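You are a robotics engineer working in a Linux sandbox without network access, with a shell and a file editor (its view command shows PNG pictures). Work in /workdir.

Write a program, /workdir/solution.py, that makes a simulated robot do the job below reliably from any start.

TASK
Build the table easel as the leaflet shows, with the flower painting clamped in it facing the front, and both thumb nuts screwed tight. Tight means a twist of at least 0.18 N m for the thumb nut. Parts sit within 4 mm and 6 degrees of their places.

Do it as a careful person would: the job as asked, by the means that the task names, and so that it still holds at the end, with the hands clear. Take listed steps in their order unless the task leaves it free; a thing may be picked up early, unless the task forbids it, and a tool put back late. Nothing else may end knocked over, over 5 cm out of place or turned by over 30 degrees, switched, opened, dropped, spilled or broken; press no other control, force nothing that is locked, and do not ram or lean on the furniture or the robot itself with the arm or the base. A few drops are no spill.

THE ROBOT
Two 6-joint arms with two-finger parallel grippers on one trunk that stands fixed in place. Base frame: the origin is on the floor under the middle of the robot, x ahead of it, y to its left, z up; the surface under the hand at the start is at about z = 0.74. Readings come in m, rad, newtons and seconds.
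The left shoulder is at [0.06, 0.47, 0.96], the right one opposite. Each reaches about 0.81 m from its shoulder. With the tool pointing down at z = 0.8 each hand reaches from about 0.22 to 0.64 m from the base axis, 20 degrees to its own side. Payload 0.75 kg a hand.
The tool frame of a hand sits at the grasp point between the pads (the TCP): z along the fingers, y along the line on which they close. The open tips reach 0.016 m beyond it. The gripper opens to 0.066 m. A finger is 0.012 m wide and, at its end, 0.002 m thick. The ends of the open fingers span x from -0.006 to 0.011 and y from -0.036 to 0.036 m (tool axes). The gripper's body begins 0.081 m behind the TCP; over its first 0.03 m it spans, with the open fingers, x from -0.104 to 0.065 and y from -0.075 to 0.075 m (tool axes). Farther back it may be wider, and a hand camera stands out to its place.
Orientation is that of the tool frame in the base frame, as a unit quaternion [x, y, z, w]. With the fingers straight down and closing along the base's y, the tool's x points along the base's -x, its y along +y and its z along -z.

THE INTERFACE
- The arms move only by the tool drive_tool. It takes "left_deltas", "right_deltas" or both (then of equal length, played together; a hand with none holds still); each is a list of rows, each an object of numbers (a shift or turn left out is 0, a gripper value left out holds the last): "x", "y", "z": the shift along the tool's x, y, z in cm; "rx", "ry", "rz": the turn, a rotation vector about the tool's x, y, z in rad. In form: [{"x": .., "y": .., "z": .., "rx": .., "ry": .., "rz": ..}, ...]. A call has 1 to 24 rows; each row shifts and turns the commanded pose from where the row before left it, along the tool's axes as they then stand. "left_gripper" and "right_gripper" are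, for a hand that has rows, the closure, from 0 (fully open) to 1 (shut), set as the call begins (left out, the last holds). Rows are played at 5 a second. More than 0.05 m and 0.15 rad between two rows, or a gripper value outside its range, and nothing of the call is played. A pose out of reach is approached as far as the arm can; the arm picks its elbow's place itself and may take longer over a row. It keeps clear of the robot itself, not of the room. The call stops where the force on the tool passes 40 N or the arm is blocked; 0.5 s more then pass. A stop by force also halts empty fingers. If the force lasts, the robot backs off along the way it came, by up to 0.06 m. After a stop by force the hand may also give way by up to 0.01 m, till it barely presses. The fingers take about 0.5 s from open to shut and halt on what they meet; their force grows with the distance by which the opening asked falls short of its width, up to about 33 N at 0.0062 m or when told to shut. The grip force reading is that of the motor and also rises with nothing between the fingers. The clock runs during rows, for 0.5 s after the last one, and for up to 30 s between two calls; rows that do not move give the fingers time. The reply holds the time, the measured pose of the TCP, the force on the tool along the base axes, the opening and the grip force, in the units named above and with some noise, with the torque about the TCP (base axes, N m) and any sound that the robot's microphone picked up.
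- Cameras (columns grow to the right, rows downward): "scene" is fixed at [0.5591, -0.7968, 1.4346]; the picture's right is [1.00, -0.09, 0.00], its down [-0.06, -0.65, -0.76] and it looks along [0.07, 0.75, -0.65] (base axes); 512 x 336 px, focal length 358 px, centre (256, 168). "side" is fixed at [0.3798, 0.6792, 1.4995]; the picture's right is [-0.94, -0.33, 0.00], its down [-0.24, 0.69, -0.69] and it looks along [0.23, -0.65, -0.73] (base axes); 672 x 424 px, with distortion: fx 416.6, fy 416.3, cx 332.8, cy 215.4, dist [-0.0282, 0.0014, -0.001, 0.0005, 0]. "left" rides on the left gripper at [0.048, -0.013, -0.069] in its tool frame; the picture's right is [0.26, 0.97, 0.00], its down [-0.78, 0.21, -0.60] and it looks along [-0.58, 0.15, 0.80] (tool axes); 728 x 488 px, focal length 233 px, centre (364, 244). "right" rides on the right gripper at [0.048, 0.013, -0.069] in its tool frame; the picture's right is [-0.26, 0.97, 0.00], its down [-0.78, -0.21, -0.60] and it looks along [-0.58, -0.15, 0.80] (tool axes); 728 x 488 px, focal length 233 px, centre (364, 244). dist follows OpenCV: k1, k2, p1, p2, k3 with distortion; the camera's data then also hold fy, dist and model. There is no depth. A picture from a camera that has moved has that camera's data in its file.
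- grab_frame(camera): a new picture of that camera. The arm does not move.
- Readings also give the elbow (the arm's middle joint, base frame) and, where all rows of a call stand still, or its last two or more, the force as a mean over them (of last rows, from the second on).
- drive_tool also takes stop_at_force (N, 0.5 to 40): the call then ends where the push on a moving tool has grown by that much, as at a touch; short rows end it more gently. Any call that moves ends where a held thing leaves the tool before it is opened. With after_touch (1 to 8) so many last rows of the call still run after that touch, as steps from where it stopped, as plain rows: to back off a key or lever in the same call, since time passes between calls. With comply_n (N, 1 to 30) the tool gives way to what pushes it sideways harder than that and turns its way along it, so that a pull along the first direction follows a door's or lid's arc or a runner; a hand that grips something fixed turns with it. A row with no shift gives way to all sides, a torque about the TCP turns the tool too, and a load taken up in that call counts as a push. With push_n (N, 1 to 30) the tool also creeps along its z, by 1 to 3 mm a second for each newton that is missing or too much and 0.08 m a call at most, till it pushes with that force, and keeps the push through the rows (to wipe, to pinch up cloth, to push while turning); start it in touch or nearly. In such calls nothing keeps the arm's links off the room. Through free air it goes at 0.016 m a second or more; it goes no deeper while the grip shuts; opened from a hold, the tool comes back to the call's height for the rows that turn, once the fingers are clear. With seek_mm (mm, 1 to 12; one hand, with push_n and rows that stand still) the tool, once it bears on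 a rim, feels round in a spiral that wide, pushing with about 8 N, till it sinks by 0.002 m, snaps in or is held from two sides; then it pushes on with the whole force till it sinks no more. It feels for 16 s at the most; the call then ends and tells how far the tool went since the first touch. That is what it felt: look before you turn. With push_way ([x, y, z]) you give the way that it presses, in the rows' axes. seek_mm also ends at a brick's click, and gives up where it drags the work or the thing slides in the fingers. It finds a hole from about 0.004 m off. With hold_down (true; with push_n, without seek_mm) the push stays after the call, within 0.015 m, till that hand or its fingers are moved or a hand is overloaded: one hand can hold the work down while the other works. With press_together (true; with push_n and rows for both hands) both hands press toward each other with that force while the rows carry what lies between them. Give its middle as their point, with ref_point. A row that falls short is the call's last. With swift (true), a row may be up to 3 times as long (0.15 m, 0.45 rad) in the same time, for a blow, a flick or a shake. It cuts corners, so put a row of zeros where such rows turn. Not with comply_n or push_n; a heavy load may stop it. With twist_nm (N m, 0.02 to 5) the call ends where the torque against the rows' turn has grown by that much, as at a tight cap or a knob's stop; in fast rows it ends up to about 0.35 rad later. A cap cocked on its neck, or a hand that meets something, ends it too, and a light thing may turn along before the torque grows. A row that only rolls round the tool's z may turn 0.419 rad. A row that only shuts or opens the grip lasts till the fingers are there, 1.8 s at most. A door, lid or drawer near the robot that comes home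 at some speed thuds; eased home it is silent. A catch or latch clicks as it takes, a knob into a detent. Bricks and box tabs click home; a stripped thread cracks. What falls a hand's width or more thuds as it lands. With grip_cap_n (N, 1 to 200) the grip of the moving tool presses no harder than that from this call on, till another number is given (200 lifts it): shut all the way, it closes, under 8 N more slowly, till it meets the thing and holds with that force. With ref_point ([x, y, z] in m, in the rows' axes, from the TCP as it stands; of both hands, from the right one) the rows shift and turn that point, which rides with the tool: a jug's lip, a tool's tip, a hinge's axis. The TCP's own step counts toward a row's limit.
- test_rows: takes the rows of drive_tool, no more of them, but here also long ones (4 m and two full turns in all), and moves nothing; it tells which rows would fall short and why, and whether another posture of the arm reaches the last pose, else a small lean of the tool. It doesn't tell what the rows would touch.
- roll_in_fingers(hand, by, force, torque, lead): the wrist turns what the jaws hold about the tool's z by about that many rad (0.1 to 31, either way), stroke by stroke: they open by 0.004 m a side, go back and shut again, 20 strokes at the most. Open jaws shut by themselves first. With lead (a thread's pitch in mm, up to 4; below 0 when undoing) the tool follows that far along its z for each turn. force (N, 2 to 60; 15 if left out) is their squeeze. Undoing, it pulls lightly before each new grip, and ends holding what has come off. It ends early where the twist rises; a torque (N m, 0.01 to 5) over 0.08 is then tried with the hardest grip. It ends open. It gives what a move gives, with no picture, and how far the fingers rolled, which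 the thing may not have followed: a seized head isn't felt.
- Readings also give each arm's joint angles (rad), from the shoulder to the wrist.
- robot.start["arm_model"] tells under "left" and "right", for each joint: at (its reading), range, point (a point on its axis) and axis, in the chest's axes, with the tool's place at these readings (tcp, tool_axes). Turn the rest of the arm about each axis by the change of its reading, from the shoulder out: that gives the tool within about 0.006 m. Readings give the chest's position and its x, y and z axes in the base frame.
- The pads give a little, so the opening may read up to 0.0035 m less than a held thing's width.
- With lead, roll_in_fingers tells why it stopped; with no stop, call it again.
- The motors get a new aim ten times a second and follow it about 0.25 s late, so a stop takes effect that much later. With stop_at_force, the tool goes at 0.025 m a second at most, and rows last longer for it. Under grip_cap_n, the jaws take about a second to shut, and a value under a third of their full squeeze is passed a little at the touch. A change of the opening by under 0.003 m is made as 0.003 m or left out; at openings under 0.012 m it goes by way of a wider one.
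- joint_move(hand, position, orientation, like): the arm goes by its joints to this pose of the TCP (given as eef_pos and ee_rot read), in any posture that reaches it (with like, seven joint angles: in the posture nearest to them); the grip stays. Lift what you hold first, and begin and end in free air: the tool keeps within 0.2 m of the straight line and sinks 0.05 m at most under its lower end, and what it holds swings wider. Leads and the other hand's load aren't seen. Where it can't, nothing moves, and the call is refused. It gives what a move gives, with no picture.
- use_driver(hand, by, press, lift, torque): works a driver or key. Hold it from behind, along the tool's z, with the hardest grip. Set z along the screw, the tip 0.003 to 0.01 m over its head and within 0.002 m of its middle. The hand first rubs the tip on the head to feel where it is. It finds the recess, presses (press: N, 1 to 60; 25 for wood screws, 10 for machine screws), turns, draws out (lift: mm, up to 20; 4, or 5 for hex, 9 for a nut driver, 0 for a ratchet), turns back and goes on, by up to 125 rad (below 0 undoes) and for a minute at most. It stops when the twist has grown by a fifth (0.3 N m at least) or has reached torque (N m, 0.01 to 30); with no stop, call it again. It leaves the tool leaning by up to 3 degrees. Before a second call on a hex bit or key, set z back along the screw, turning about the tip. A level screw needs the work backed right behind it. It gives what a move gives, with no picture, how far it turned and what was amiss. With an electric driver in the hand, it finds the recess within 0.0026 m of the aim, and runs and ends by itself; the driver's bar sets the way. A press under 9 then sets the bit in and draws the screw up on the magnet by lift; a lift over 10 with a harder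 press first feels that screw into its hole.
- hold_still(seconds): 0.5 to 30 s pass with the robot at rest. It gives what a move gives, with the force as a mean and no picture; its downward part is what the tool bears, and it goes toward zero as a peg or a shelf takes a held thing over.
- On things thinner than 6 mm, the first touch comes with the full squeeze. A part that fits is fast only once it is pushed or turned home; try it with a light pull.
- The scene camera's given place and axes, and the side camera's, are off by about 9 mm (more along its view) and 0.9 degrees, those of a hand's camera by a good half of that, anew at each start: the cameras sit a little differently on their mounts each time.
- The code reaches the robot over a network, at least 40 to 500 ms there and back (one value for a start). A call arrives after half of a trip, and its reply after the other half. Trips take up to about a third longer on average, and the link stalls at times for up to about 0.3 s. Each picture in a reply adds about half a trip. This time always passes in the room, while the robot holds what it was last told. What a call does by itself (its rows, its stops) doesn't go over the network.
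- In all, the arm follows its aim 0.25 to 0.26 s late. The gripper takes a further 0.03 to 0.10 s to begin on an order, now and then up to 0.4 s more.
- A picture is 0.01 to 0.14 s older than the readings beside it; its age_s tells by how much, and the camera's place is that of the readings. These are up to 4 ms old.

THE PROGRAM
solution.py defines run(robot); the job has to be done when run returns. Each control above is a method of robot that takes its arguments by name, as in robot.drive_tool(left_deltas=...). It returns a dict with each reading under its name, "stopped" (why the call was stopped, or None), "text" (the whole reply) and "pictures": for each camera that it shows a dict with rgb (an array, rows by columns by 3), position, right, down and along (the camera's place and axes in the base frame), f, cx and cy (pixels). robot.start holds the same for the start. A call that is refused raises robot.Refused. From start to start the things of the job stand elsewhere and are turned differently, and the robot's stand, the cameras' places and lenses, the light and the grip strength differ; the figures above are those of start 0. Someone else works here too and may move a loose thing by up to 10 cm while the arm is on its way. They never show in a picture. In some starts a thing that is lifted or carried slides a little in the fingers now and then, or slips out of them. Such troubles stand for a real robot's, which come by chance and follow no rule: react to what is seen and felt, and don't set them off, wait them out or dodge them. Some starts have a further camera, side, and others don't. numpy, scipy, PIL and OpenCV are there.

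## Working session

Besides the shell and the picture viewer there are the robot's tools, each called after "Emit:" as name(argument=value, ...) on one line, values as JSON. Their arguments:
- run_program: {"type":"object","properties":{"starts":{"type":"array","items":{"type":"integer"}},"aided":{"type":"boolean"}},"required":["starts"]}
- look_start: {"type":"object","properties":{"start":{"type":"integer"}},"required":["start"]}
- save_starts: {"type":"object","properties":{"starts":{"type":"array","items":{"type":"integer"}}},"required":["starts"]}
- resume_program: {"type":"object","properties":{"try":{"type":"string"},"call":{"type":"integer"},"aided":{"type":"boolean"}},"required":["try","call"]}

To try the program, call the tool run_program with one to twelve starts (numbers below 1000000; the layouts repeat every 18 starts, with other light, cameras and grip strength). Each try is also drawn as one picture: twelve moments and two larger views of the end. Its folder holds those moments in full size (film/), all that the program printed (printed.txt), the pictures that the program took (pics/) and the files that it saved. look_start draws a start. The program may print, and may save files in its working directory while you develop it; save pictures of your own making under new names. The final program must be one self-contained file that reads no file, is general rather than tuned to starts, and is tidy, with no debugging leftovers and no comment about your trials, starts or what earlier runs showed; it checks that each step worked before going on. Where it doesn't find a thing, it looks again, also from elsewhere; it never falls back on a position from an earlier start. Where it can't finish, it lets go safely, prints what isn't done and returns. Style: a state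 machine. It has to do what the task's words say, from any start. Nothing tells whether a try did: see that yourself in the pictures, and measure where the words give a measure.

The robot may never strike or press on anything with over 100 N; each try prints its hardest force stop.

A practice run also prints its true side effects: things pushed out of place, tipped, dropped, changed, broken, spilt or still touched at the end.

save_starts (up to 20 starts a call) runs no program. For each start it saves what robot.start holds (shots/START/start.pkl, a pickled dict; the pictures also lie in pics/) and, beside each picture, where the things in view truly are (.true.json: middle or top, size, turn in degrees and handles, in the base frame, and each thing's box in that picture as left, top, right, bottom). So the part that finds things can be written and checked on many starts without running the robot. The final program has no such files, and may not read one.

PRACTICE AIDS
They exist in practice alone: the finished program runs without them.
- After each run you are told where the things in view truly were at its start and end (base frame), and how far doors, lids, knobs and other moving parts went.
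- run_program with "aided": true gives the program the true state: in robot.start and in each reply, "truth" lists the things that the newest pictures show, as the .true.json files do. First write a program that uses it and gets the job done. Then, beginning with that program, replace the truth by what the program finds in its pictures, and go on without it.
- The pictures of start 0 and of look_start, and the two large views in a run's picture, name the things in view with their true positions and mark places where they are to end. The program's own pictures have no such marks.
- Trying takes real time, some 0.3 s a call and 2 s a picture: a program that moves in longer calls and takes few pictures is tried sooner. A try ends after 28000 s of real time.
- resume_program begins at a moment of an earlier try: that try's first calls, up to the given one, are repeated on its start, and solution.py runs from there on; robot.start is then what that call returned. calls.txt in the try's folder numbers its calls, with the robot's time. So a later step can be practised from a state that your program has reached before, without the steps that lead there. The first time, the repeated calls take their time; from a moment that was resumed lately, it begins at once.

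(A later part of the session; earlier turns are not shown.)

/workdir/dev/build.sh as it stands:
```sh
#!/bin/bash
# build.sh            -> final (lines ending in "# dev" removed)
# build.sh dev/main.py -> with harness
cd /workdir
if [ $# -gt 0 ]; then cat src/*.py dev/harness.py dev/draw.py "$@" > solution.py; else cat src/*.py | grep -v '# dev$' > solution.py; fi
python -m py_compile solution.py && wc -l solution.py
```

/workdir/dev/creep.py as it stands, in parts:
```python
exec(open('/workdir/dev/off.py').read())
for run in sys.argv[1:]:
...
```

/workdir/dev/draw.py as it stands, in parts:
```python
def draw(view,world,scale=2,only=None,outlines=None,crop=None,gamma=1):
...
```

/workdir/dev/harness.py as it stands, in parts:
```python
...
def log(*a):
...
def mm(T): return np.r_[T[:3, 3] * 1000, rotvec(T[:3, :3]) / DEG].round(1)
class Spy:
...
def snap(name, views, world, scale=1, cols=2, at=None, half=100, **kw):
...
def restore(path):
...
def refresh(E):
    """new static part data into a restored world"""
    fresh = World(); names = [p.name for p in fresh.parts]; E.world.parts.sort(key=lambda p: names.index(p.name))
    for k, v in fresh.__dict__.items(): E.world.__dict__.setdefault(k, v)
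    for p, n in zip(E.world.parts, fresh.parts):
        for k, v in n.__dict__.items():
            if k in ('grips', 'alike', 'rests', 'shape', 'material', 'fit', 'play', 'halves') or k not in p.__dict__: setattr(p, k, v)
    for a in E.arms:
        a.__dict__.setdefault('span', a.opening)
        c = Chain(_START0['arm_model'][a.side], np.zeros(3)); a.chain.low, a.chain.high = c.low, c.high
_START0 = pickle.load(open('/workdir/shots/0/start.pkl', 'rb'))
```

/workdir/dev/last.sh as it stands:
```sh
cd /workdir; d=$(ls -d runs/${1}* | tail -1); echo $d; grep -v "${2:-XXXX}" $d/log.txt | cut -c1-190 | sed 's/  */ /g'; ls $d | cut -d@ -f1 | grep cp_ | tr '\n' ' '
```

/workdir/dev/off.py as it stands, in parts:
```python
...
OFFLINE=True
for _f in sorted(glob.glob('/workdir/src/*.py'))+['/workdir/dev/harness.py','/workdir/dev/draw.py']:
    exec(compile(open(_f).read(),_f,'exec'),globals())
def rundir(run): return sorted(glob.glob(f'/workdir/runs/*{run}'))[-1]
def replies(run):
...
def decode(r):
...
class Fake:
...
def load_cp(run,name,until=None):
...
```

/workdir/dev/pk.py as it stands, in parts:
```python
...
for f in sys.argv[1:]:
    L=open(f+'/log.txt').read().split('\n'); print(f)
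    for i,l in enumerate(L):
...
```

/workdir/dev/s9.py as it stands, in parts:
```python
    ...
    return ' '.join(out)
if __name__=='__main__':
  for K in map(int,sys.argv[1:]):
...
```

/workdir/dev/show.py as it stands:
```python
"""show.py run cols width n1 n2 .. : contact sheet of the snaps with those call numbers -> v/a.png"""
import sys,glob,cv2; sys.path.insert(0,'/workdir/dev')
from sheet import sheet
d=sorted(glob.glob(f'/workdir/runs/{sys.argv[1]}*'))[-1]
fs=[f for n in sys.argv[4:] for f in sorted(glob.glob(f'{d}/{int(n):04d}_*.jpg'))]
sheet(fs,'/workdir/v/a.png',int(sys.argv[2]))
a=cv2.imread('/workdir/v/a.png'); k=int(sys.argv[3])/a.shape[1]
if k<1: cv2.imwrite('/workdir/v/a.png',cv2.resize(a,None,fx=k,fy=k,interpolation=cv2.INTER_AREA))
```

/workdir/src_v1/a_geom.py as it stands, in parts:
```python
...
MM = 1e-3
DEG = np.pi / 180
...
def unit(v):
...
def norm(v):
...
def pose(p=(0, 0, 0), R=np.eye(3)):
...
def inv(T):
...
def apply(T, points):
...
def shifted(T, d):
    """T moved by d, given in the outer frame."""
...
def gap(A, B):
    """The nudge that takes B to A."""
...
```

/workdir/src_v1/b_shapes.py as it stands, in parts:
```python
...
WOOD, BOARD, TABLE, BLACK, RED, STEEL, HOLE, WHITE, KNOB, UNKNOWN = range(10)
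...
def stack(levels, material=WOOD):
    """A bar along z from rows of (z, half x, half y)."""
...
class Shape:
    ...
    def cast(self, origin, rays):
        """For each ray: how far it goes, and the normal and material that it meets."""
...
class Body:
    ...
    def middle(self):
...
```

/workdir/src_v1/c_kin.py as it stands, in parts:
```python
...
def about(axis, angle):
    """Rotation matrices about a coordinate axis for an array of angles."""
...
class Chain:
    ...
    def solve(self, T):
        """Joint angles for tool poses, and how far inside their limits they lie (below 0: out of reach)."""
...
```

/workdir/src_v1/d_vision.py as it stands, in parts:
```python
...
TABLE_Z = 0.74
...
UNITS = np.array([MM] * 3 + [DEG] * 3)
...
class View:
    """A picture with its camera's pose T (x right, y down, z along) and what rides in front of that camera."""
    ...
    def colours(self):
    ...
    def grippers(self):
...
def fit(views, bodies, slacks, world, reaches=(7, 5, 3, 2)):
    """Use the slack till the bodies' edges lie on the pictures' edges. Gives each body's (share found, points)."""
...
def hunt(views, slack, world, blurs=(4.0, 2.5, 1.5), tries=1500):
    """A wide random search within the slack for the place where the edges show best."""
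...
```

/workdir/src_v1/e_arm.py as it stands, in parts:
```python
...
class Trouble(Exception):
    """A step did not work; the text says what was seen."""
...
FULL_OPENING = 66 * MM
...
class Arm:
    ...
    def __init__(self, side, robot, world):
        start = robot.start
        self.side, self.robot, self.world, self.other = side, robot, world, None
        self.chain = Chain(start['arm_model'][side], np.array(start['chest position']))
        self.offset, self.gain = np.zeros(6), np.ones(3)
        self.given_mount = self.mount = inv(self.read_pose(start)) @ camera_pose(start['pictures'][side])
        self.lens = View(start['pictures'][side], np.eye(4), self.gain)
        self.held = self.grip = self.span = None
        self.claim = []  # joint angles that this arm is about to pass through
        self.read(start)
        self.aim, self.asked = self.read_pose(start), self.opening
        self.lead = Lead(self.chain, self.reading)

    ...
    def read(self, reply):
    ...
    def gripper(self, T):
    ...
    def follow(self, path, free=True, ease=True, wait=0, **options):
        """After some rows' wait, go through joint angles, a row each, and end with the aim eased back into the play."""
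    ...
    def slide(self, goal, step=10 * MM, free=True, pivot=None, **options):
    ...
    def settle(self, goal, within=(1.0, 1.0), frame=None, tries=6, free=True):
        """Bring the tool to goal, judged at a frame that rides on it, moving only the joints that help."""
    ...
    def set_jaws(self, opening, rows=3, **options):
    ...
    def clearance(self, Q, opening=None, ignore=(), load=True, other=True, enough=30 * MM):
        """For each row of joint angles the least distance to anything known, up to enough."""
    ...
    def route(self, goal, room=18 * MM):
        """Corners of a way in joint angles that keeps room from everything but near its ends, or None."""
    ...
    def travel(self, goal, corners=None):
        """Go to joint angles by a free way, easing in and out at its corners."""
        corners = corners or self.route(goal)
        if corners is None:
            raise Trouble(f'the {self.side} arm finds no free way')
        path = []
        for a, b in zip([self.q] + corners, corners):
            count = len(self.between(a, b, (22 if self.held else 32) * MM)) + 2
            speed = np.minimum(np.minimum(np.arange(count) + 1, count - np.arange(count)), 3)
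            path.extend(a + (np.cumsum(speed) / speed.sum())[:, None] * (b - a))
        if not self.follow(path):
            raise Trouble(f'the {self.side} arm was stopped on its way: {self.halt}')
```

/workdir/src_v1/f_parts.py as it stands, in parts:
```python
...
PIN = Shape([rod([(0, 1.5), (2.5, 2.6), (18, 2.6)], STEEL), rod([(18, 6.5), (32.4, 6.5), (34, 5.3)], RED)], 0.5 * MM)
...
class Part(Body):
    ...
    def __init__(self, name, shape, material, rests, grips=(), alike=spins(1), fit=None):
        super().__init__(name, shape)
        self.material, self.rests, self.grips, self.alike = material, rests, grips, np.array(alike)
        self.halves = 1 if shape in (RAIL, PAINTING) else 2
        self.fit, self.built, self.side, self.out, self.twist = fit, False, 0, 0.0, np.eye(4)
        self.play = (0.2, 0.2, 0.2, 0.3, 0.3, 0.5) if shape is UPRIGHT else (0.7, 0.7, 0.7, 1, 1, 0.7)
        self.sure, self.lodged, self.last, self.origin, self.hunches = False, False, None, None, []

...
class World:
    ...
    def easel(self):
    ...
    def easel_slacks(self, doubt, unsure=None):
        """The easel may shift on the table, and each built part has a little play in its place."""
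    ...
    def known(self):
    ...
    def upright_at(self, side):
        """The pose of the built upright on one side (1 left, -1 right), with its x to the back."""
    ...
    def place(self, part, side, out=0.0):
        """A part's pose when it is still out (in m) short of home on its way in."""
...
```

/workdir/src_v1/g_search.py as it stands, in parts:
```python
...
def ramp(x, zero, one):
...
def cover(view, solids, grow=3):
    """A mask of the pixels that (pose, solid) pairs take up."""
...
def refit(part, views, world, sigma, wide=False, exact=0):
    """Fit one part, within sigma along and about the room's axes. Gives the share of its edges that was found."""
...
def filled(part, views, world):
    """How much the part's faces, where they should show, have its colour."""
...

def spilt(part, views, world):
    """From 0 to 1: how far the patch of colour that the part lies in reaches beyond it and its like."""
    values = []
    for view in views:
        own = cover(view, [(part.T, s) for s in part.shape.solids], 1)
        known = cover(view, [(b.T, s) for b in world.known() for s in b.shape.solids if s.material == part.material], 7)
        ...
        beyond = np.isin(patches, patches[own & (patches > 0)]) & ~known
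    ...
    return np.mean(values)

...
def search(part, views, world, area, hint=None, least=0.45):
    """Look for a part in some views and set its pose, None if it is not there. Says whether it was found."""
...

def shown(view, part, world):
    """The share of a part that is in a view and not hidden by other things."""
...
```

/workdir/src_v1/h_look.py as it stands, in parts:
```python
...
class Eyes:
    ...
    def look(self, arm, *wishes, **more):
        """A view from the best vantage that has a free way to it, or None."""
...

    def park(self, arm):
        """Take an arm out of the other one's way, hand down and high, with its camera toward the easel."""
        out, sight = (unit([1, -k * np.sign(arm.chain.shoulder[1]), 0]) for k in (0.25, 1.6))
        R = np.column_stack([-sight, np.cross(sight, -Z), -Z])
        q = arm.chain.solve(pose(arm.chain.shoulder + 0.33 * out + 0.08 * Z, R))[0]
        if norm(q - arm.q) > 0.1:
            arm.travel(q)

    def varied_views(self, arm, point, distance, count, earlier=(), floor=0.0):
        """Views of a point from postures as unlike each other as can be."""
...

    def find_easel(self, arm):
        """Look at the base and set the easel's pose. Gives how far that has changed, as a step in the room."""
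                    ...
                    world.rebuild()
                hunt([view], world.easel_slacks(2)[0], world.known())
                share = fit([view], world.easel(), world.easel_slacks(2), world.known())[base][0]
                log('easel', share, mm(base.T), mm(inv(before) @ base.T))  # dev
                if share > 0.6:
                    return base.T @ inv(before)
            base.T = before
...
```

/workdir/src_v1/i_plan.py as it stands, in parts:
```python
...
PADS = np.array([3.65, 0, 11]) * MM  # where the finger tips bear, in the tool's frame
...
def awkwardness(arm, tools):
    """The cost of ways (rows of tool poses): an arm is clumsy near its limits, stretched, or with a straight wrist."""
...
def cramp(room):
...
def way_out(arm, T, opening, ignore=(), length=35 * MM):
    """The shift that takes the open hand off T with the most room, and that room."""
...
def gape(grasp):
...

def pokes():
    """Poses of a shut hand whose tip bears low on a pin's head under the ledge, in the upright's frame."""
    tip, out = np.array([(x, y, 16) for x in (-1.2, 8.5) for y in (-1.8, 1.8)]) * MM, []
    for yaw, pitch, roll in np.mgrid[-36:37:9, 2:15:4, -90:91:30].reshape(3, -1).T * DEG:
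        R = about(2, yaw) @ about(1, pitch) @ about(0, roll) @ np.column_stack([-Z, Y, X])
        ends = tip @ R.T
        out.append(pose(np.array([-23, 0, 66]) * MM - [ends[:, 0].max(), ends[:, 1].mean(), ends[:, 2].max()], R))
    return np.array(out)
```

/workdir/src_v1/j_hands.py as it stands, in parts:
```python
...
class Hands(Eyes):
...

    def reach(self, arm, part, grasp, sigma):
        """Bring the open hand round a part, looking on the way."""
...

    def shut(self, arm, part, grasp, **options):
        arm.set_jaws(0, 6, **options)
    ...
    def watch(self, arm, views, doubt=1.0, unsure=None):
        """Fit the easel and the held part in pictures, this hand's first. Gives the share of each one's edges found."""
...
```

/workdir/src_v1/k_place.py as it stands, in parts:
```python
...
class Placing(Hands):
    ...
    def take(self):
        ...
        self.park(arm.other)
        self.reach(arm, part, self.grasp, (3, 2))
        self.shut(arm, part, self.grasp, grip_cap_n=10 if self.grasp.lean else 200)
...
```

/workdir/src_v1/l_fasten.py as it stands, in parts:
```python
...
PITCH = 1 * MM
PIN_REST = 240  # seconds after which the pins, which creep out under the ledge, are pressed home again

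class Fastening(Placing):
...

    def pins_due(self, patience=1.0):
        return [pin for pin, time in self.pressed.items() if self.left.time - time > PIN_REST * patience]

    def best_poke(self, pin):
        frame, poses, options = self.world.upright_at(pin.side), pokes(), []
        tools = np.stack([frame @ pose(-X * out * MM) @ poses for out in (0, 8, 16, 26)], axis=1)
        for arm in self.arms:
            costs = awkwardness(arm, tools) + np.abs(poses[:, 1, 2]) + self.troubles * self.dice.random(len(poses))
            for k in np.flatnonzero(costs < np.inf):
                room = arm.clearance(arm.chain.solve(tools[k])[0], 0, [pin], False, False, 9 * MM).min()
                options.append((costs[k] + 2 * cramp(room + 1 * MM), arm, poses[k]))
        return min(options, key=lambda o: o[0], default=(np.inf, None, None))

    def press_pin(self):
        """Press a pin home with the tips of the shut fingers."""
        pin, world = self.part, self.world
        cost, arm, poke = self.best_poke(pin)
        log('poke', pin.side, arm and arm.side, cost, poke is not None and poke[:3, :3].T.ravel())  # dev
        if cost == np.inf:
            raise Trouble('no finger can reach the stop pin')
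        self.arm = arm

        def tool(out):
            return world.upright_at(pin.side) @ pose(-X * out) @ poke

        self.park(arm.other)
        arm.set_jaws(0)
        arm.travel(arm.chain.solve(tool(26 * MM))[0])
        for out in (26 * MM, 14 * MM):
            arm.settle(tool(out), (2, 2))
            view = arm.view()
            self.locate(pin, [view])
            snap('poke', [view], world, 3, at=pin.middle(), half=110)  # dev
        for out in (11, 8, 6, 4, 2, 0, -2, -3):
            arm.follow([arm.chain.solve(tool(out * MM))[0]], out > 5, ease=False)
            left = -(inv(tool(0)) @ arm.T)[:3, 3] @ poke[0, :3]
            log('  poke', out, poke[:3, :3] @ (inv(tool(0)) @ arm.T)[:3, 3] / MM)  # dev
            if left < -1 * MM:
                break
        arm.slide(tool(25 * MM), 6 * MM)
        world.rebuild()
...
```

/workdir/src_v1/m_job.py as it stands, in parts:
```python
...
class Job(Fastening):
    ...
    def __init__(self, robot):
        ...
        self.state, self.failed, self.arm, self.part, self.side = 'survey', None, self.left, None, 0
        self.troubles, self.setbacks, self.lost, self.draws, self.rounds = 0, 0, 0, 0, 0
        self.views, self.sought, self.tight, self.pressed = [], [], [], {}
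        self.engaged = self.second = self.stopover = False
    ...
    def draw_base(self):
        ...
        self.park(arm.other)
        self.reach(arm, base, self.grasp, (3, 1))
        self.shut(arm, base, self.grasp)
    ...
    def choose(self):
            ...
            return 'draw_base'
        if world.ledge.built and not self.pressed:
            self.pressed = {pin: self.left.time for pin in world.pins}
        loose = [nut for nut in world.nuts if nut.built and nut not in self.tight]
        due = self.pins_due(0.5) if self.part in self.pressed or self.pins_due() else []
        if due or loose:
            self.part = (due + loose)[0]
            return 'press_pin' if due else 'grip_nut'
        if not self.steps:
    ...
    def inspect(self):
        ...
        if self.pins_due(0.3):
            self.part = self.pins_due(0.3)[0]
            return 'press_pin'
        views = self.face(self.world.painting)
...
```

```bash
cd /workdir && python - <<'E'
p='src/l_fasten.py'; s=open(p).read()
i=s.index('    def pins_due(')
s=s[:i]+'''    def pins_due(self, patience=1.0):
        return [pin for pin in self.world.pins if pin.built and self.left.time - pin.seen > PIN_REST * patience]

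    def see_pin(self):
        """Look at a pin from the side, under the ledge, for how far it stands out."""
        pin, world = self.part, self.world
        self.arm = arm = self.arms[(pin.side < 0) ^ (self.troubles % 3 == 2)]
        frame = world.upright_at(pin.side)
        toward = frame[:3, :3] @ [-0.8, 1 if arm is self.left else -1, 0.1]
        points = apply(frame, np.array([(-x, 0, 64) for x in (9, 15, 21, 27)]) * MM)
        self.park(arm.other)
        view = self.look(arm, points, 0.13, toward, 0.25, but=[pin], floor=TABLE_Z + 0.05)
        if view is None:
            raise Trouble('no camera gets a view of the stop pin')
        self.watch(arm, [view], 2.0)
        match, pin.out = standing_out(pin, view, world)
        log('pin', pin.side, arm.side, match, pin.out / MM, unit(apply(inv(frame), view.T[:3, 3]) - [0, 0, 0.067]) * 10, self.true_out(pin))  # dev
        snap('pin', [view], world, 4, at=pin.middle(), half=70)  # dev
        if match < 0.6:
            raise Trouble('the stop pin does not show in its hole')
        if pin.out > (1.2 + 0.5 * self.pokes) * MM:
            if self.pokes < 5:
                return 'press_pin'
            print(f'A stop pin still stands {pin.out / MM:.0f} mm out.')
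        pin.seen, self.pokes, self.troubles = arm.time, 0, 0
        self.park(arm)
        return 'choose'

    def best_poke(self, pin):
        frame, poses, options = self.world.upright_at(pin.side), pokes(), []
        tools = np.stack([frame @ pose(-X * out * MM) @ poses for out in (0, 8, 16, 26)], axis=1)
        for arm in self.arms:
            askew = 1 - unit((frame[:3, 3] - arm.chain.shoulder) * [1, 1, 0]) @ frame[:3, 0]
            chance = (self.troubles + self.pokes) * self.dice.random(len(poses))
            costs = awkwardness(arm, tools) + np.abs(poses[:, 1, 2]) + 5 * askew + chance
            for k in np.flatnonzero(costs < np.inf):
                room = arm.clearance(arm.chain.solve(tools[k])[0], 0, [pin], False, False, 9 * MM).min()
                options.append((costs[k] + 2 * cramp(room + 1 * MM), arm, poses[k]))
        return min(options, key=lambda o: o[0], default=(np.inf, None, None))

    def press_pin(self):
        """Press a pin home with the tips of the shut fingers, stirring a little so that it does not jam."""
        pin, world = self.part, self.world
        cost, arm, poke = self.best_poke(pin)
        log('poke', pin.side, arm and arm.side, cost, poke is not None and poke[:3, :3].T.ravel())  # dev
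        if cost == np.inf:
            raise Trouble('no finger can reach the stop pin')
        self.arm, self.pokes, clear = arm, self.pokes + 1, max(pin.out / MM + 6, 12)

        def tool(out, y=0.0, z=0.0):
            return world.upright_at(pin.side) @ pose(np.array([-out, y, z]) * MM) @ poke

        self.park(arm.other)
        arm.travel(arm.chain.solve(tool(26))[0])
        arm.set_jaws(0)
        for out in (26, clear + 2):
            arm.settle(tool(out), (2, 2))
            self.watch(arm, [arm.view()])
        for out in np.arange(clear - 2, -3, -2):
            arm.follow([arm.chain.solve(tool(out))[0]], out > clear - 5, ease=False)
            log('  poke', out, poke[:3, :3] @ (inv(tool(0)) @ arm.T)[:3, 3] / MM)  # dev
        for angle in np.arange(6) * 120 * DEG:
            left = -(inv(tool(0)) @ arm.T)[:3, 3] @ poke[0, :3]
            if left > -3 * MM:
                arm.follow([arm.chain.solve(tool(-6, 2 * np.cos(angle), 1.5 * np.sin(angle)))[0]], False, ease=False)
                log('  stir', poke[:3, :3] @ (inv(tool(0)) @ arm.T)[:3, 3] / MM)  # dev
        arm.slide(tool(26), 6 * MM)
        arm.set_jaws(FULL_OPENING / 2)
        return 'see_pin'

    def true_out(self, pin):  # dev
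        T = self.robot.truth  # dev
        T = (T['things'] if isinstance(T, dict) else T) or []  # dev
        b = [x for x in T if x['name'] == 'easel base']  # dev
        D = [(np.array(x['centre']) - b[0]['centre']) @ about(2, (b[0]['yaw'] + 90) * DEG) / MM for x in T if b and x['name'] == 'stop pin']  # dev
        return [round(float(-d[0] - 1), 1) for d in D if d[1] * pin.side > 0], b and (b[0]['centre'][:2], b[0]['yaw'])  # dev
'''
s=s.replace("PIN_REST = 240  # seconds after which the pins, which creep out under the ledge, are pressed home again","PIN_REST = 300  # seconds after which the pins, which creep out under the ledge, are looked at again")
open(p,'w').write(s)

p='src/g_search.py'; s=open(p).read()
s=s.replace('''def shown(view''','''def standing_out(pin, view, world):
    """Slide a built pin along its hole to where its head covers most red. Gives how red that is, and how far out."""
    outs, eye = np.arange(-1, 16.1, 0.25) * MM, view.T[:3, 3]
    poses = [world.place(pin, pin.side, out) for out in outs]
    rows, columns = np.nonzero(cover(view, [(T, PIN.solids[1]) for T in poses[::8]], 5))
    rays = view.rays(np.c_[columns, rows])
    r, g, _ = view.colours()[rows, columns].T + 1
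    red = ramp((r - g) / (r + g), 0.3, 0.45)
    behind = cast([b for b in world.known() if b is not pin] + view.grippers(), eye, rays)[0]
    heads = []
    for T in poses:
        far, _, material = PIN.cast(apply(inv(T), eye), rays @ T[:3, :3])
        heads.append((far < behind) & (material == RED))
    best = np.argmax(heads @ (2 * red - 1))
    pin.T = poses[best]
    return heads[best] @ red / (heads[best].sum() + 10), max(outs[best], 0.0)


def shown(view''')
open(p,'w').write(s)

p='src/f_parts.py'; s=open(p).read()
s=s.replace("self.sure, self.lodged, self.last, self.origin, self.hunches = False, False, None, None, []","self.sure, self.lodged, self.last, self.origin, self.hunches, self.seen = False, False, None, None, [], -np.inf")
open(p,'w').write(s)

p='src/m_job.py'; s=open(p).read()
s=s.replace('''        if world.ledge.built and not self.pressed:
            self.pressed = {pin: self.left.time for pin in world.pins}
''','')
s=s.replace("due = self.pins_due(0.5) if self.part in self.pressed or self.pins_due() else []","due = self.pins_due(0.5) if self.part in world.pins or self.pins_due() else []")
s=s.replace("return 'press_pin' if due else 'grip_nut'","return 'see_pin' if due else 'grip_nut'")
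s=s.replace('''            self.part = self.pins_due(0.3)[0]
            return 'press_pin\'''','''            self.part = self.pins_due(0.3)[0]
            return 'see_pin\'''')
s=s.replace("self.views, self.sought, self.tight, self.pressed = [], [], [], {}","self.views, self.sought, self.tight = [], [], []")
s=s.replace("self.draws, self.rounds = 0, 0, 0, 0, 0","self.draws, self.pokes = 0, 0, 0, 0, 0")
open(p,'w').write(s)

p='src/e_arm.py'; s=open(p).read()
s=s.replace('''        self.claim = []  # joint''','''        out, sight = (unit([1, -k * np.sign(self.chain.shoulder[1]), 0]) for k in (0.25, 1.6))
        parked = pose(self.chain.shoulder + 0.33 * out + 0.08 * Z, np.column_stack([-sight, np.cross(sight, -Z), -Z]))
        self.rest = self.chain.solve(parked)[0]  # hand down and high, with its camera toward the easel
        self.claim = []  # joint''')
s=s.replace('''        corners = corners or self.route(goal)
        if corners is None:
''','''        corners = corners or self.route(goal)
        if corners is None and min(norm(self.rest - self.q), norm(self.rest - goal)) > 0.1:
            self.travel(self.rest)
            corners = self.route(goal)
        if corners is None:
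''')
open(p,'w').write(s)

p='src/h_look.py'; s=open(p).read()
i=s.index('    def park(');j=s.index('    def varied_views')
s=s[:i]+'''    def park(self, arm):
        """Take an arm out of the other one's way."""
        if norm(arm.rest - arm.q) > 0.1:
            arm.travel(arm.rest)

'''+s[j:]
open(p,'w').write(s)

p='src/j_hands.py'; s=open(p).read()
i=s.index('    def reach(');j=s.index('    def shut(')
s=s[:i]+'''    def reach(self, arm, part, grasp, doubt):
        """Bring the open hand round a part, looking on the way."""
        out = way_out(arm, part.T @ grasp.T, gape(grasp))[0]
        arm.set_jaws(gape(grasp))
        arm.travel(arm.chain.solve(shifted(part.T @ grasp.T, out))[0])
        for share, sigma in ((0.5, (3, 3, 1.2, 1, 1, doubt)), (0.0, (1.5, 1.5, 0.8, 0.7, 0.7, 1))):
            before = part.middle()  # dev
            view = arm.view()
            match = confirm(part, view, self.world, sigma)
            log('reach', part.name, round(match, 2), (part.middle() - before) / MM, gap(shifted(part.T @ grasp.T, out * (1 if share else 0.5)), arm.T) / UNITS)  # dev
            snap('reach', [view], self.world, 2, at=part.T @ grasp.T @ [*PADS, 1], half=150)  # dev
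            if match < 0.4:
                raise Trouble(f'the {part.name} is no longer where it was')
            goal = shifted(part.T @ grasp.T, out * share)
            arm.slide(goal, 6 * MM)
            arm.settle(goal, (1.5, 1.5) if share else (1.2, 0.8, 1.0, 1.5, 1.5, 1.5))
        log('at grasp', gap(goal, arm.T) / UNITS)  # dev

'''+s[j:]
open(p,'w').write(s)
s=open('src/k_place.py').read().replace("self.reach(arm, part, self.grasp, (3, 2))","self.reach(arm, part, self.grasp, 2)"); open('src/k_place.py','w').write(s)
s=open('src/m_job.py').read().replace("self.reach(arm, base, self.grasp, (3, 1))","self.reach(arm, base, self.grasp, 1)"); open('src/m_job.py','w').write(s)

p='src/g_search.py'; s=open(p).read()
s=s.replace('''def spilt(part''','''def confirm(part, view, world, sigma):
    """Fit a part near where it is believed to be, and say from 0 to 1 how sure it is to be there.

    Where its edges do not show but its colour does, it is left as it was.
    """
    before = part.T
    results = [(0.55 * filled(part, [view], world) * (part.material == KNOB), before)]
    for wide in (False, True):
        if max(r[0] for r in results) < 0.8:
            part.T = before
            share = refit(part, [view], world, sigma, wide, 1) * min(1, 0.3 + filled(part, [view], world))
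            results.append(((share - 0.05 * wide) * (norm(gap(part.T, before)[:3]) < 12 * MM), part.T))
    log('  confirm', [round(float(r[0]), 2) for r in results])  # dev
    match, part.T = max(results, key=lambda r: r[0])
    return match


def spilt(part''')
open(p,'w').write(s)

p='dev/harness.py'; s=open(p).read()
s=s.replace("        a.__dict__.setdefault('span', a.opening)\n","""        out, sight = (unit([1, -k * np.sign(a.chain.shoulder[1]), 0]) for k in (0.25, 1.6))
        a.rest = a.chain.solve(pose(a.chain.shoulder + 0.33 * out + 0.08 * Z, np.column_stack([-sight, np.cross(sight, -Z), -Z])))[0]
""")
s+='''
_refresh = refresh
def refresh(E):
    _refresh(E)
    if isinstance(E, Job):
        for k, v in dict(pokes=0, sought=[]).items(): E.__dict__.setdefault(k, v)
'''
open(p,'w').write(s)
E
cat > dev/t16.py <<'E'
exec(open('/workdir/dev/off.py').read())
def view_at(job,R,n):
    m=max(k for k in R if k<n and 'time_s' in R[k][2])
    for a in job.arms: a.read(R[m][2])
    side=R[n][1]['camera']; arm=job.left if side=='left' else job.right
    v=View(decode(R[n][2])['pictures'][side],arm.T@arm.mount,arm.gain); v.riders,v.others=arm.gripper(inv(arm.mount))[:2],arm.other.gripper(arm.other.T); v.arm=arm; v.reading=arm.reading
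    return v
if __name__=='__main__':
  for run in ('039_start7','039_start2','039_start4'):
    R=replies(run); L=open(rundir(run)+'/log.txt').read().split('\n'); cps=sorted(glob.glob(rundir(run)+'/cp_*choose*'))
    for i,l in enumerate(L):
        if ' reach ' in l and '== take' in L[i-1] and ('nut' in l or 'pin' in l or 'paint' in l):
            n=int(l[1:l.index(']')]); cp=[c for c in cps if int(os.path.basename(c)[3:7])<n][-1]
            Spy(Fake(run),n); job=restore(cp); refresh(job); v=view_at(job,R,n)
            p=min((p for p in job.world.parts if p.name in l and not p.built and p.name!='base'),key=lambda p:norm(p.middle()-v.T[:3,3])); b=p.middle()
            m=confirm(p,v,job.world,(3,3,1.2,1,1,2)); print(run,l[:45],'->',round(m,2),(p.middle()-b)/MM)
E
python dev/t16.py 2>&1 | paste - - | cut -c1-170
```

```text
[243]   confirm [0.0, 0.54, 0.49]	039_start7 [243] reach stop pin 0.54 [-0.4 -0.1 -0.5] [  -> 0.54 [0.1 0.2 0. ]
[313]   confirm [0.0, 0.65, 0.6]	039_start7 [313] reach stop pin 0.67 [0.4 0.  1.5] [ 1.4 -> 0.65 [0.2 0.2 0.5]
[461]   confirm [0.0, 0.98]	039_start7 [461] reach painting 0.99 [-0.   2.7 -2. ] [- -> 0.98 [-0.   2.3 -1.5]
[696]   confirm [0.52, 0.6, 0.57]	039_start7 [696] reach thumb nut 0.7 [ 0.8 -1.3 -2.4] [  -> 0.6 [ 0.6 -1.1 -0.3]
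[978]   confirm [0.22, 0.33, 0.29]	039_start7 [978] reach thumb nut 0.23 [ 1.3 -4.5  6.3] [ -> 0.33 [-0.3  0.6  0.2]
[990]   confirm [0.22, 0.26, 0.18]	039_start7 [990] reach thumb nut 0.32 [ 0.7 -2.1 -6. ] [ -> 0.26 [ 0.4 -1.7  0.1]
[1040]   confirm [0.23, 0.38, 0.19]	039_start7 [1040] reach thumb nut 0.24 [ 1.4 -3.1 -5.6]  -> 0.38 [ 1.3 -2.9  0.9]
[240]   confirm [0.0, 0.64, 0.57]	039_start2 [240] reach stop pin 0.55 [0.4 0.1 0.3] [ 0.8 -> 0.64 [0.5 0.1 0.1]
[302]   confirm [0.0, 0.72, 0.67]	039_start2 [302] reach stop pin 0.68 [0.3 0.6 0.3] [1.2  -> 0.72 [0.2 0.6 0.1]
[447]   confirm [0.0, 0.99]	039_start2 [447] reach painting 0.99 [ 0.  -0.5  0.5] [- -> 0.99 [ 0.1 -0.5  0.5]
[676]   confirm [0.52, 0.71, 0.66]	039_start2 [676] reach thumb nut 0.73 [ 0.3 -0.6 -0.1] [ -> 0.71 [ 1.1 -1.6  0.5]
[933]   confirm [0.52, 0.89]	039_start2 [933] reach thumb nut 0.91 [-1.2  0.4  0.3] [ -> 0.89 [-1.4  0.6  0.3]
[302]   confirm [0.0, 0.72, 0.67]	039_start4 [302] reach stop pin 0.72 [-0.   0.3  0.6] [  -> 0.72 [0.1 0.2 0.3]
[371]   confirm [0.0, 0.74, 0.65]	039_start4 [371] reach stop pin 0.71 [-0.1  0.5  1. ] [- -> 0.74 [0.  0.4 0.4]
[517]   confirm [0.0, 0.89]	039_start4 [517] reach painting 0.89 [-0.9 -0.2 -0.8] [- -> 0.89 [-0.9 -0.1 -0.7]
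[737]   confirm [0.0, 0.0, -0.05]	039_start4 [737] reach thumb nut 0.85 [0.4 2.1 0.2] [ 1. -> 0.0 [0. 0. 0.]
[946]   confirm [0.49, 0.91]	039_start4 [946] reach thumb nut 0.92 [-2.  -0.8  0.6] [ -> 0.91 [-1.8 -0.8  0.5]
```

```bash
cd /workdir && sed -i 's/results = \[(0.55 \* filled(part, \[view\], world) \* (part.material == KNOB), before)\]/results = [(0.5 * ramp(filled(part, [view], world), 0.1, 0.35) * (part.material == KNOB), before)]/' src/g_search.py && echo "4" > dev/stop.txt && dev/build.sh dev/main.py
```

```text
2499 solution.py
```

Emit:
resume_program(try="runs/039_start2", call=1298, aided=true)

```text
start 2: the program ran to its end; ended at 3094 s after 88 calls; force stops 0; side effects: none; picture: runs/040_start2/film.png
truly, at the start (base frame, m): easel upright middle [0.551, -0.224, 0.763], turned 176.0 degrees; stop pin middle [0.433, -0.296, 0.757], turned -103.0 degrees; easel upright middle [0.615, -0.228, 0.763], turned 176.0 degrees; stop pin middle [0.44, -0.35, 0.765], turned 61.0 degrees; easel ledge middle [0.487, 0.348, 0.761], turned -94.0 degrees; flower painting middle [0.682, 0.336, 0.808], turned -94.0 degrees; canvas clamp middle [0.568, 0.343, 0.757], turned -94.0 degrees; head rail middle [0.634, 0.339, 0.755], turned -94.0 degrees; thumb nut middle [0.463, -0.251, 0.756], turned -36.0 degrees; thumb nut middle [0.475, -0.312, 0.756], turned 86.0 degrees; rail board middle [0.578, 0.342, 0.754], turned -94.0 degrees; upright board middle [0.543, -0.223, 0.754], turned -94.0 degrees; easel base middle [0.594, 0.045, 0.765], turned -90.0 degrees
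truly, at the end (base frame, m): easel upright middle [0.539, 0.106, 0.875], turned -66.0 degrees; stop pin middle [0.581, -0.006, 0.815], turned 127.0 degrees; easel upright middle [0.587, -0.004, 0.875], turned -67.0 degrees; stop pin middle [0.531, 0.103, 0.815], turned 111.0 degrees; easel ledge middle [0.557, 0.048, 0.834], turned -67.0 degrees; flower painting middle [0.548, 0.047, 0.895], turned -66.0 degrees; canvas clamp middle [0.556, 0.048, 0.958], turned -67.0 degrees; head rail middle [0.563, 0.051, 0.987], turned -67.0 degrees; thumb nut middle [0.587, -0.004, 1.002], turned 0.0 degrees; thumb nut middle [0.539, 0.106, 1.002], turned -5.0 degrees; rail board middle [0.58, 0.343, 0.754], turned -92.0 degrees; upright board middle [0.543, -0.223, 0.754], turned -94.0 degrees
see_pin: no camera gets a view of the stop pin
The easel is built and both thumb nuts are tight.
```

```bash
cd /workdir; dev/last.sh 04 "  poke" | head -60
```

```text
runs/040_start2
[1298] resumed /workdir/runs/039_start2/cp_1298_choose10@28231_3848_3889_10427_3846_-3924_10418.pkl 5
[1298] == choose10 t=2823
[1298] == see_pin10 t=2823
[1302] pin -1 right 0.77 0.0 [-6.8 -7.1 2. ] ([0.5], ([0.557, 0.047], -65.0))
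[1305] == choose10 t=2851
[1305] == see_pin10 t=2851
[1309] pin 1 left 0.87 4.75 [-7. 7.2 0.5] ([4.6], ([0.557, 0.047], -65.0))
[1309] == press_pin10 t=2864
[1309] poke 1 right 4.32 [ 0.2 -0.8 -0.5 -0.2 0.4 -0.9 0.9 0.3 -0.1]
[1326] stir [ 3.2 6.7 -3.3]
[1328] == see_pin10 t=2905
[1335] pin 1 left 0.89 3.5 [-6.9 7.2 0.7] ([3.3], ([0.557, 0.047], -65.0))
[1335] == press_pin10 t=2931
[1335] poke 1 right 3.74 [-0.2 0.4 -0.9 -0.2 0.8 0.5 0.9 0.3 -0.1]
[1355] stir [ 3.2 5.8 -1.8]
[1357] == see_pin10 t=2980
[1365] pin 1 left 0.9 0.0 [-7.1 7. 0.4] ([3.7], ([0.559, 0.049], -67.0))
[1368] == choose10 t=3026
[1368] == see_pin10 t=3026
[1368] TROUBLE no camera gets a view of the stop pin
[1368] == recover10 t=3026
[1371] easel 0.61 [561.4 53.1 739.4 -0.1 -0.1 23.4] [ 4.4 -2.4 -2.4 -0.7 0.2 -0.6]
[1372] == choose10 t=3034
[1372] == see_pin10 t=3034
[1375] pin -1 right 0.81 0.0 [-7. -7.2 0.5] ([0.2], ([0.559, 0.049], -67.0))
[1378] == choose10 t=3062
[1378] == inspect10 t=3062
[1384] locate painting 0 0.57 90 [ 0.5 2.4 -0.9 -0.1 -0.2 0.1]
[1384] locate ledge 0 0.77 297 [ 0.4 -0. -0.2 0.3 -0.8 0.2]
[1384] locate clamp 0 0.75 174 [-0.7 -0.6 -0.9 0.6 1. 0.5]
[1384] locate upright 1 0.12 44 [ 0. -0. -1.5 0.2 -0. -0.3]
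[1384] locate upright -1 0.0 0 [-0. 0. -0. -0. 0. -0.]
[1384] locate head rail 0 0.82 115 [-0. 0.2 0.7 -0.1 -0.4 -0.6]
[1384] locate stop pin -1 0.0 0 [ 0. 0. -0. -0. 0. -0.]
[1384] locate stop pin 1 0.0 0 [ 0. -0. 0. -0. -0. -0.]
[1384] locate thumb nut 1 0.9 59 [ 0.2 0.2 0.5 -0.3 0.5 -0. ]
[1384] locate thumb nut -1 0.0 0 [ 0. -0. -0. -0. -0. -0.]
[1386] END None setbacks 1 t=3093 cpu 12
cp_1305_choose10 cp_1368_choose10 cp_1368_recover10 cp_1372_choose10 cp_1378_choose10 cp_1378_inspect10 
```

```bash
cd /workdir && grep "  poke\|stir" runs/040_start2/log.txt | sed 's/  */ /g' | tr '\n' ';'; ls runs/040_start2 | grep pin; python dev/show.py 040_start2 3 1500 1302 1309 1335 1365 1375
```

```text
[1319] poke 10 [-10.3 -1.2 -0.4];[1320] poke 8 [-7.9 -1. 0.4];[1321] poke 6 [-5.4 -0.9 0.5];[1322] poke 4 [-4.5 1. 0.7];[1323] poke 2 [-3.5 2. -0.7];[1324] poke 0 [-2.2 3.3 -1.8];[1325] poke -2 [-0.2 4.3 -1.7];[1326] stir [ 3.2 6.7 -3.3];[1348] poke 10 [-10. -0.5 0.5];[1349] poke 8 [-8.1 0.5 0.5];[1350] poke 6 [-6.1 -0.7 0.2];[1351] poke 4 [-4.4 -0.3 0. ];[1352] poke 2 [-3.1 1.9 -1.5];[1353] poke 0 [-1.6 2.5 -1.5];[1354] poke -2 [-0.1 3.5 -1.3];[1355] stir [ 3.2 5.8 -1.8];1302_pin.jpg
1309_pin.jpg
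1335_pin.jpg
1365_pin.jpg
1375_pin.jpg
```

View /workdir/v/a.png

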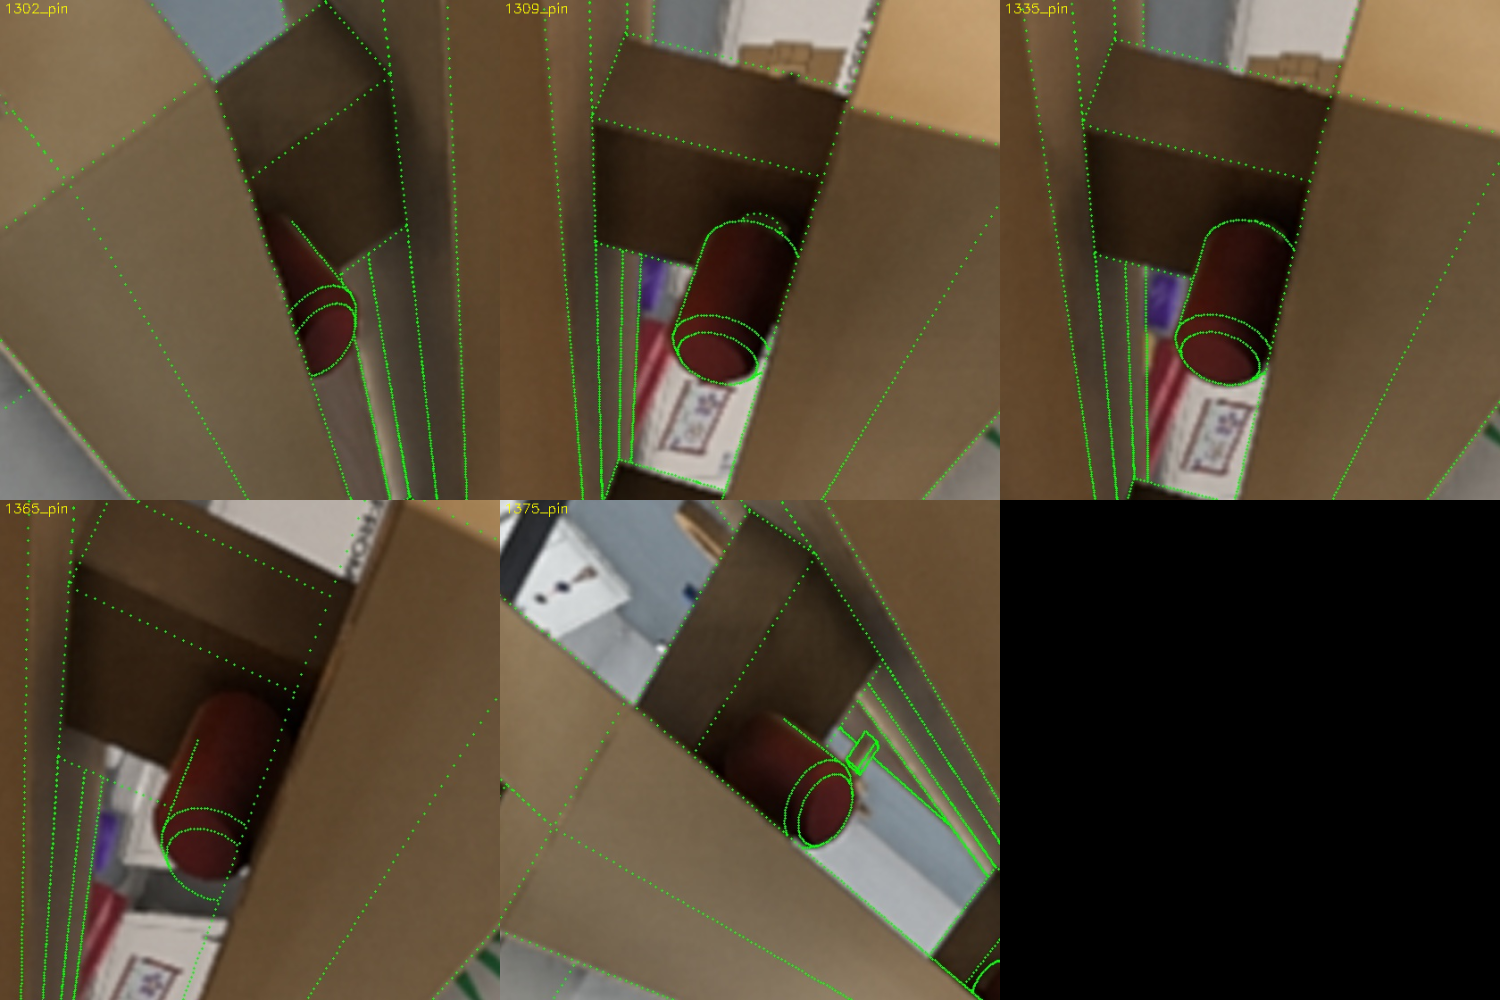

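```bash
cd /workdir && python - <<'E'
p='src/i_plan.py'; s=open(p).read()
i=s.index('def pokes(')
s=s[:i]+'''def pokes():
    """Poses of a shut hand whose foremost corner bears on a pin's head, in the upright's frame, and their costs."""
    tip, poses, costs = np.array([(x, y, 16) for x in (-1.2, 8.5) for y in (-1.8, 1.8)]) * MM, [], []
    for yaw, pitch, roll in np.mgrid[-27:28:9, 2:19:4, -90:91:15].reshape(3, -1).T * DEG:
        R = about(2, yaw) @ about(1, pitch) @ about(0, roll) @ np.column_stack([-Z, Y, X])
        ends = tip @ R.T
        foremost = ends[ends[:, 0] > ends[:, 0].max() - 0.3 * MM].mean(0)
        for low in (0, 1.2, 2.4):
            poses.append(pose(np.array([-23, 0, 67 - low]) * MM - foremost, R))
            costs.append(0.5 * low + 3 * abs(yaw))
    return np.array(poses), np.array(costs)
'''
open(p,'w').write(s)
p='src/l_fasten.py'; s=open(p).read()
i=s.index('    def best_poke('); j=s.index('    def press_pin(')
s=s[:i]+'''    def best_poke(self, pin):
        frame, (poses, faults), best = self.world.upright_at(pin.side), pokes(), (np.inf, None, None)
        tools = np.stack([frame @ pose(-X * out * MM) @ poses for out in (0, 8, 16, 26)], axis=1)
        for arm in self.arms:
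            askew = 1 - unit((frame[:3, 3] - arm.chain.shoulder) * [1, 1, 0]) @ frame[:3, 0]
            chance = 0.5 * (self.troubles + self.pokes) * (self.dice.random(len(poses)) + self.dice.random())
            costs = awkwardness(arm, tools) + faults + 3 * askew + chance
            for k in np.argsort(costs):
                if costs[k] < best[0]:
                    room = arm.clearance(arm.chain.solve(tools[k])[0], 0, [pin], False, False, 9 * MM).min()
                    best = min(best, (costs[k] + cramp(room + 1 * MM), arm, poses[k]), key=lambda b: b[0])
        return best

'''+s[j:]
s=s.replace('''        self.watch(arm, [view], 2.0)
        match, pin.out''','''        if not self.sight_easel(view):
            raise Trouble('the easel is not where it was')
        match, pin.out''')
s=s.replace("view = self.look(arm, points, 0.13, toward, 0.25, but=[pin], floor=TABLE_Z + 0.05)","view = self.look(arm, points, 0.13, toward, 0.25 + 0.1 * self.troubles, but=[pin], floor=TABLE_Z + 0.05)")
open(p,'w').write(s)
p='src/h_look.py'; s=open(p).read()
s=s.replace('''    def find_easel(self, arm):''','''    def sight_easel(self, view):
        """Fit the easel in a view, from where it was and after a wider search. Says whether it shows well."""
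        world, results = self.world, []
        for doubt in (0, 2, 4):
            if doubt:
                hunt([view], world.easel_slacks(doubt)[0], world.known())
            shares = fit([view], world.easel(), world.easel_slacks(2), world.known(), (7, 5, 3, 2, 2)).values()
            results.append((sum(s * n for s, n in shares) / (sum(n for _, n in shares) + 10), [p.T for p in world.easel()]))
            if results[-1][0] > 0.7:
                break
        log('sight', [round(float(r[0]), 2) for r in results])  # dev
        share, poses = max(results, key=lambda r: r[0])
        for part, part.T in zip(world.easel(), poses):
            pass
        return share > 0.5

    def find_easel(self, arm):''')
s=s.replace('''        for part, part.T in zip(world.easel(), poses):
            pass
''','''        for part, T in zip(world.easel(), poses):
            part.T = T
''')
s=s.replace('''                hunt([view], world.easel_slacks(2)[0], world.known())
                share = fit([view], world.easel(), world.easel_slacks(2), world.known())[base][0]
                log('easel', share, mm(base.T), mm(inv(before) @ base.T))  # dev
                if share > 0.6:
''','''                if self.sight_easel(view):
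                    log('easel', mm(base.T), mm(inv(before) @ base.T))  # dev
''')
open(p,'w').write(s)
E
cat > dev/t17.py <<'E'
exec(open('/workdir/dev/t16.py').read().split("if __name__")[0])
R=replies('040_start2')
job=load_cp('040_start2','1305_choose10'[5:]) if 0 else None
Spy(Fake('040_start2'),1305); job=restore(glob.glob(rundir('040_start2')+'/cp_1305*')[0]); refresh(job); W=job.world
for n in (1309,1335,1365,1371,1375):
    v=view_at(job,R,n); ok=job.sight_easel(v); pin=[p for p in W.pins if p.side==(1 if n<1370 else -1)][0]
    print(n,ok,mm(W.base.T),standing_out(pin,v,W))
for pin in W.pins:
    t=time.process_time(); c,a,p=job.best_poke(pin); print(pin.side,c,a.side,p[:3,:3].T.ravel(),p[:3,3]/MM,time.process_time()-t)
E
python dev/t17.py
```

```text
[1305] sight [0.64, 0.64, 0.64]
1309 True [561.6  52.  740.8   0.1  -0.4  25.4] (np.float64(0.8699503004075786), np.float64(0.00475))
[1305] sight [0.65, 0.64, 0.64]
1335 True [561.9  52.9 740.1   0.3  -0.4  25.2] (np.float64(0.8877643757038288), np.float64(0.0035))
[1305] sight [0.59, 0.62, 0.62]
1365 True [562.9  54.  740.9   0.1  -0.2  23.8] (np.float64(0.9123438875440141), np.float64(0.0005))
[1305] sight [0.61, 0.63, 0.63]
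1371 True [561.4  53.  739.4  -0.   -0.   23.4] (np.float64(0.6534135237984036), np.float64(0.0))
[1305] sight [0.57, 0.55, 0.56]
1375 True [562.5  55.  740.5   0.2  -0.4  23.4] (np.float64(0.8095950546350084), 0.0)
-1 1.952914650777406 right [-0.  -1.  -0.3 -0.2  0.3 -1.   1.   0.  -0.2] [-39.1  -0.7  67.8] 0.4246601729999995
1 3.2317632268253553 right [-0.1 -0.5 -0.9 -0.2  0.8 -0.5  1.   0.2 -0.2] [-39.   -1.6  67.9] 0.5694116789999999
```

```bash
cd /workdir && cat > dev/t17.py <<'E'
exec(open('/workdir/dev/t16.py').read().split("if __name__")[0])
R=replies('040_start2')
Spy(Fake('040_start2'),1305); job=restore(glob.glob(rundir('040_start2')+'/cp_1305*')[0]); refresh(job); W=job.world
ims=[]
for n in (1335,1365):
    v=view_at(job,R,n); ok=job.sight_easel(v); pin=[p for p in W.pins if p.side==(1 if n<1370 else -1)][0]
    print(n,ok,mm(W.base.T),standing_out(pin,v,W))
    print([ (p.name[:3],mm(inv(W.place(p,p.side,0))@p.T@inv(p.twist))) for p in W.easel()[1:] if p.name[:2] in('up','le')])
    ims.append(draw(v,W.known(),2))
cv2.imwrite('v/a.png',np.vstack(ims)[:, 200:1400])
E
python dev/t17.py
```

```text
[1305] sight [0.66, 0.65, 0.65]
1335 True [561.8  52.9 740.1   0.3  -0.4  25.1] (np.float64(0.8888846150789727), np.float64(0.0035))
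[('led', array([ 0.5, -0.6, -0.4,  0.4, -0.3, -0.1])), ('upr', array([-0. , -0.1, -0. ,  0.1, -0. ,  0.1])), ('upr', array([0., 0., 0., 0., 0., 0.]))]
[1305] sight [0.63, 0.63, 0.62]
1365 True [563.   54.  740.8   0.1  -0.3  23.8] (np.float64(0.9123439735090229), np.float64(0.0005))
[('led', array([ 0.6,  0.2, -0.1,  0. , -0.8,  0. ])), ('upr', array([-0.1, -0.1,  0. ,  0.3, -0.2, -0. ])), ('upr', array([-0., -0., -0.,  0., -0.,  0.]))]
```

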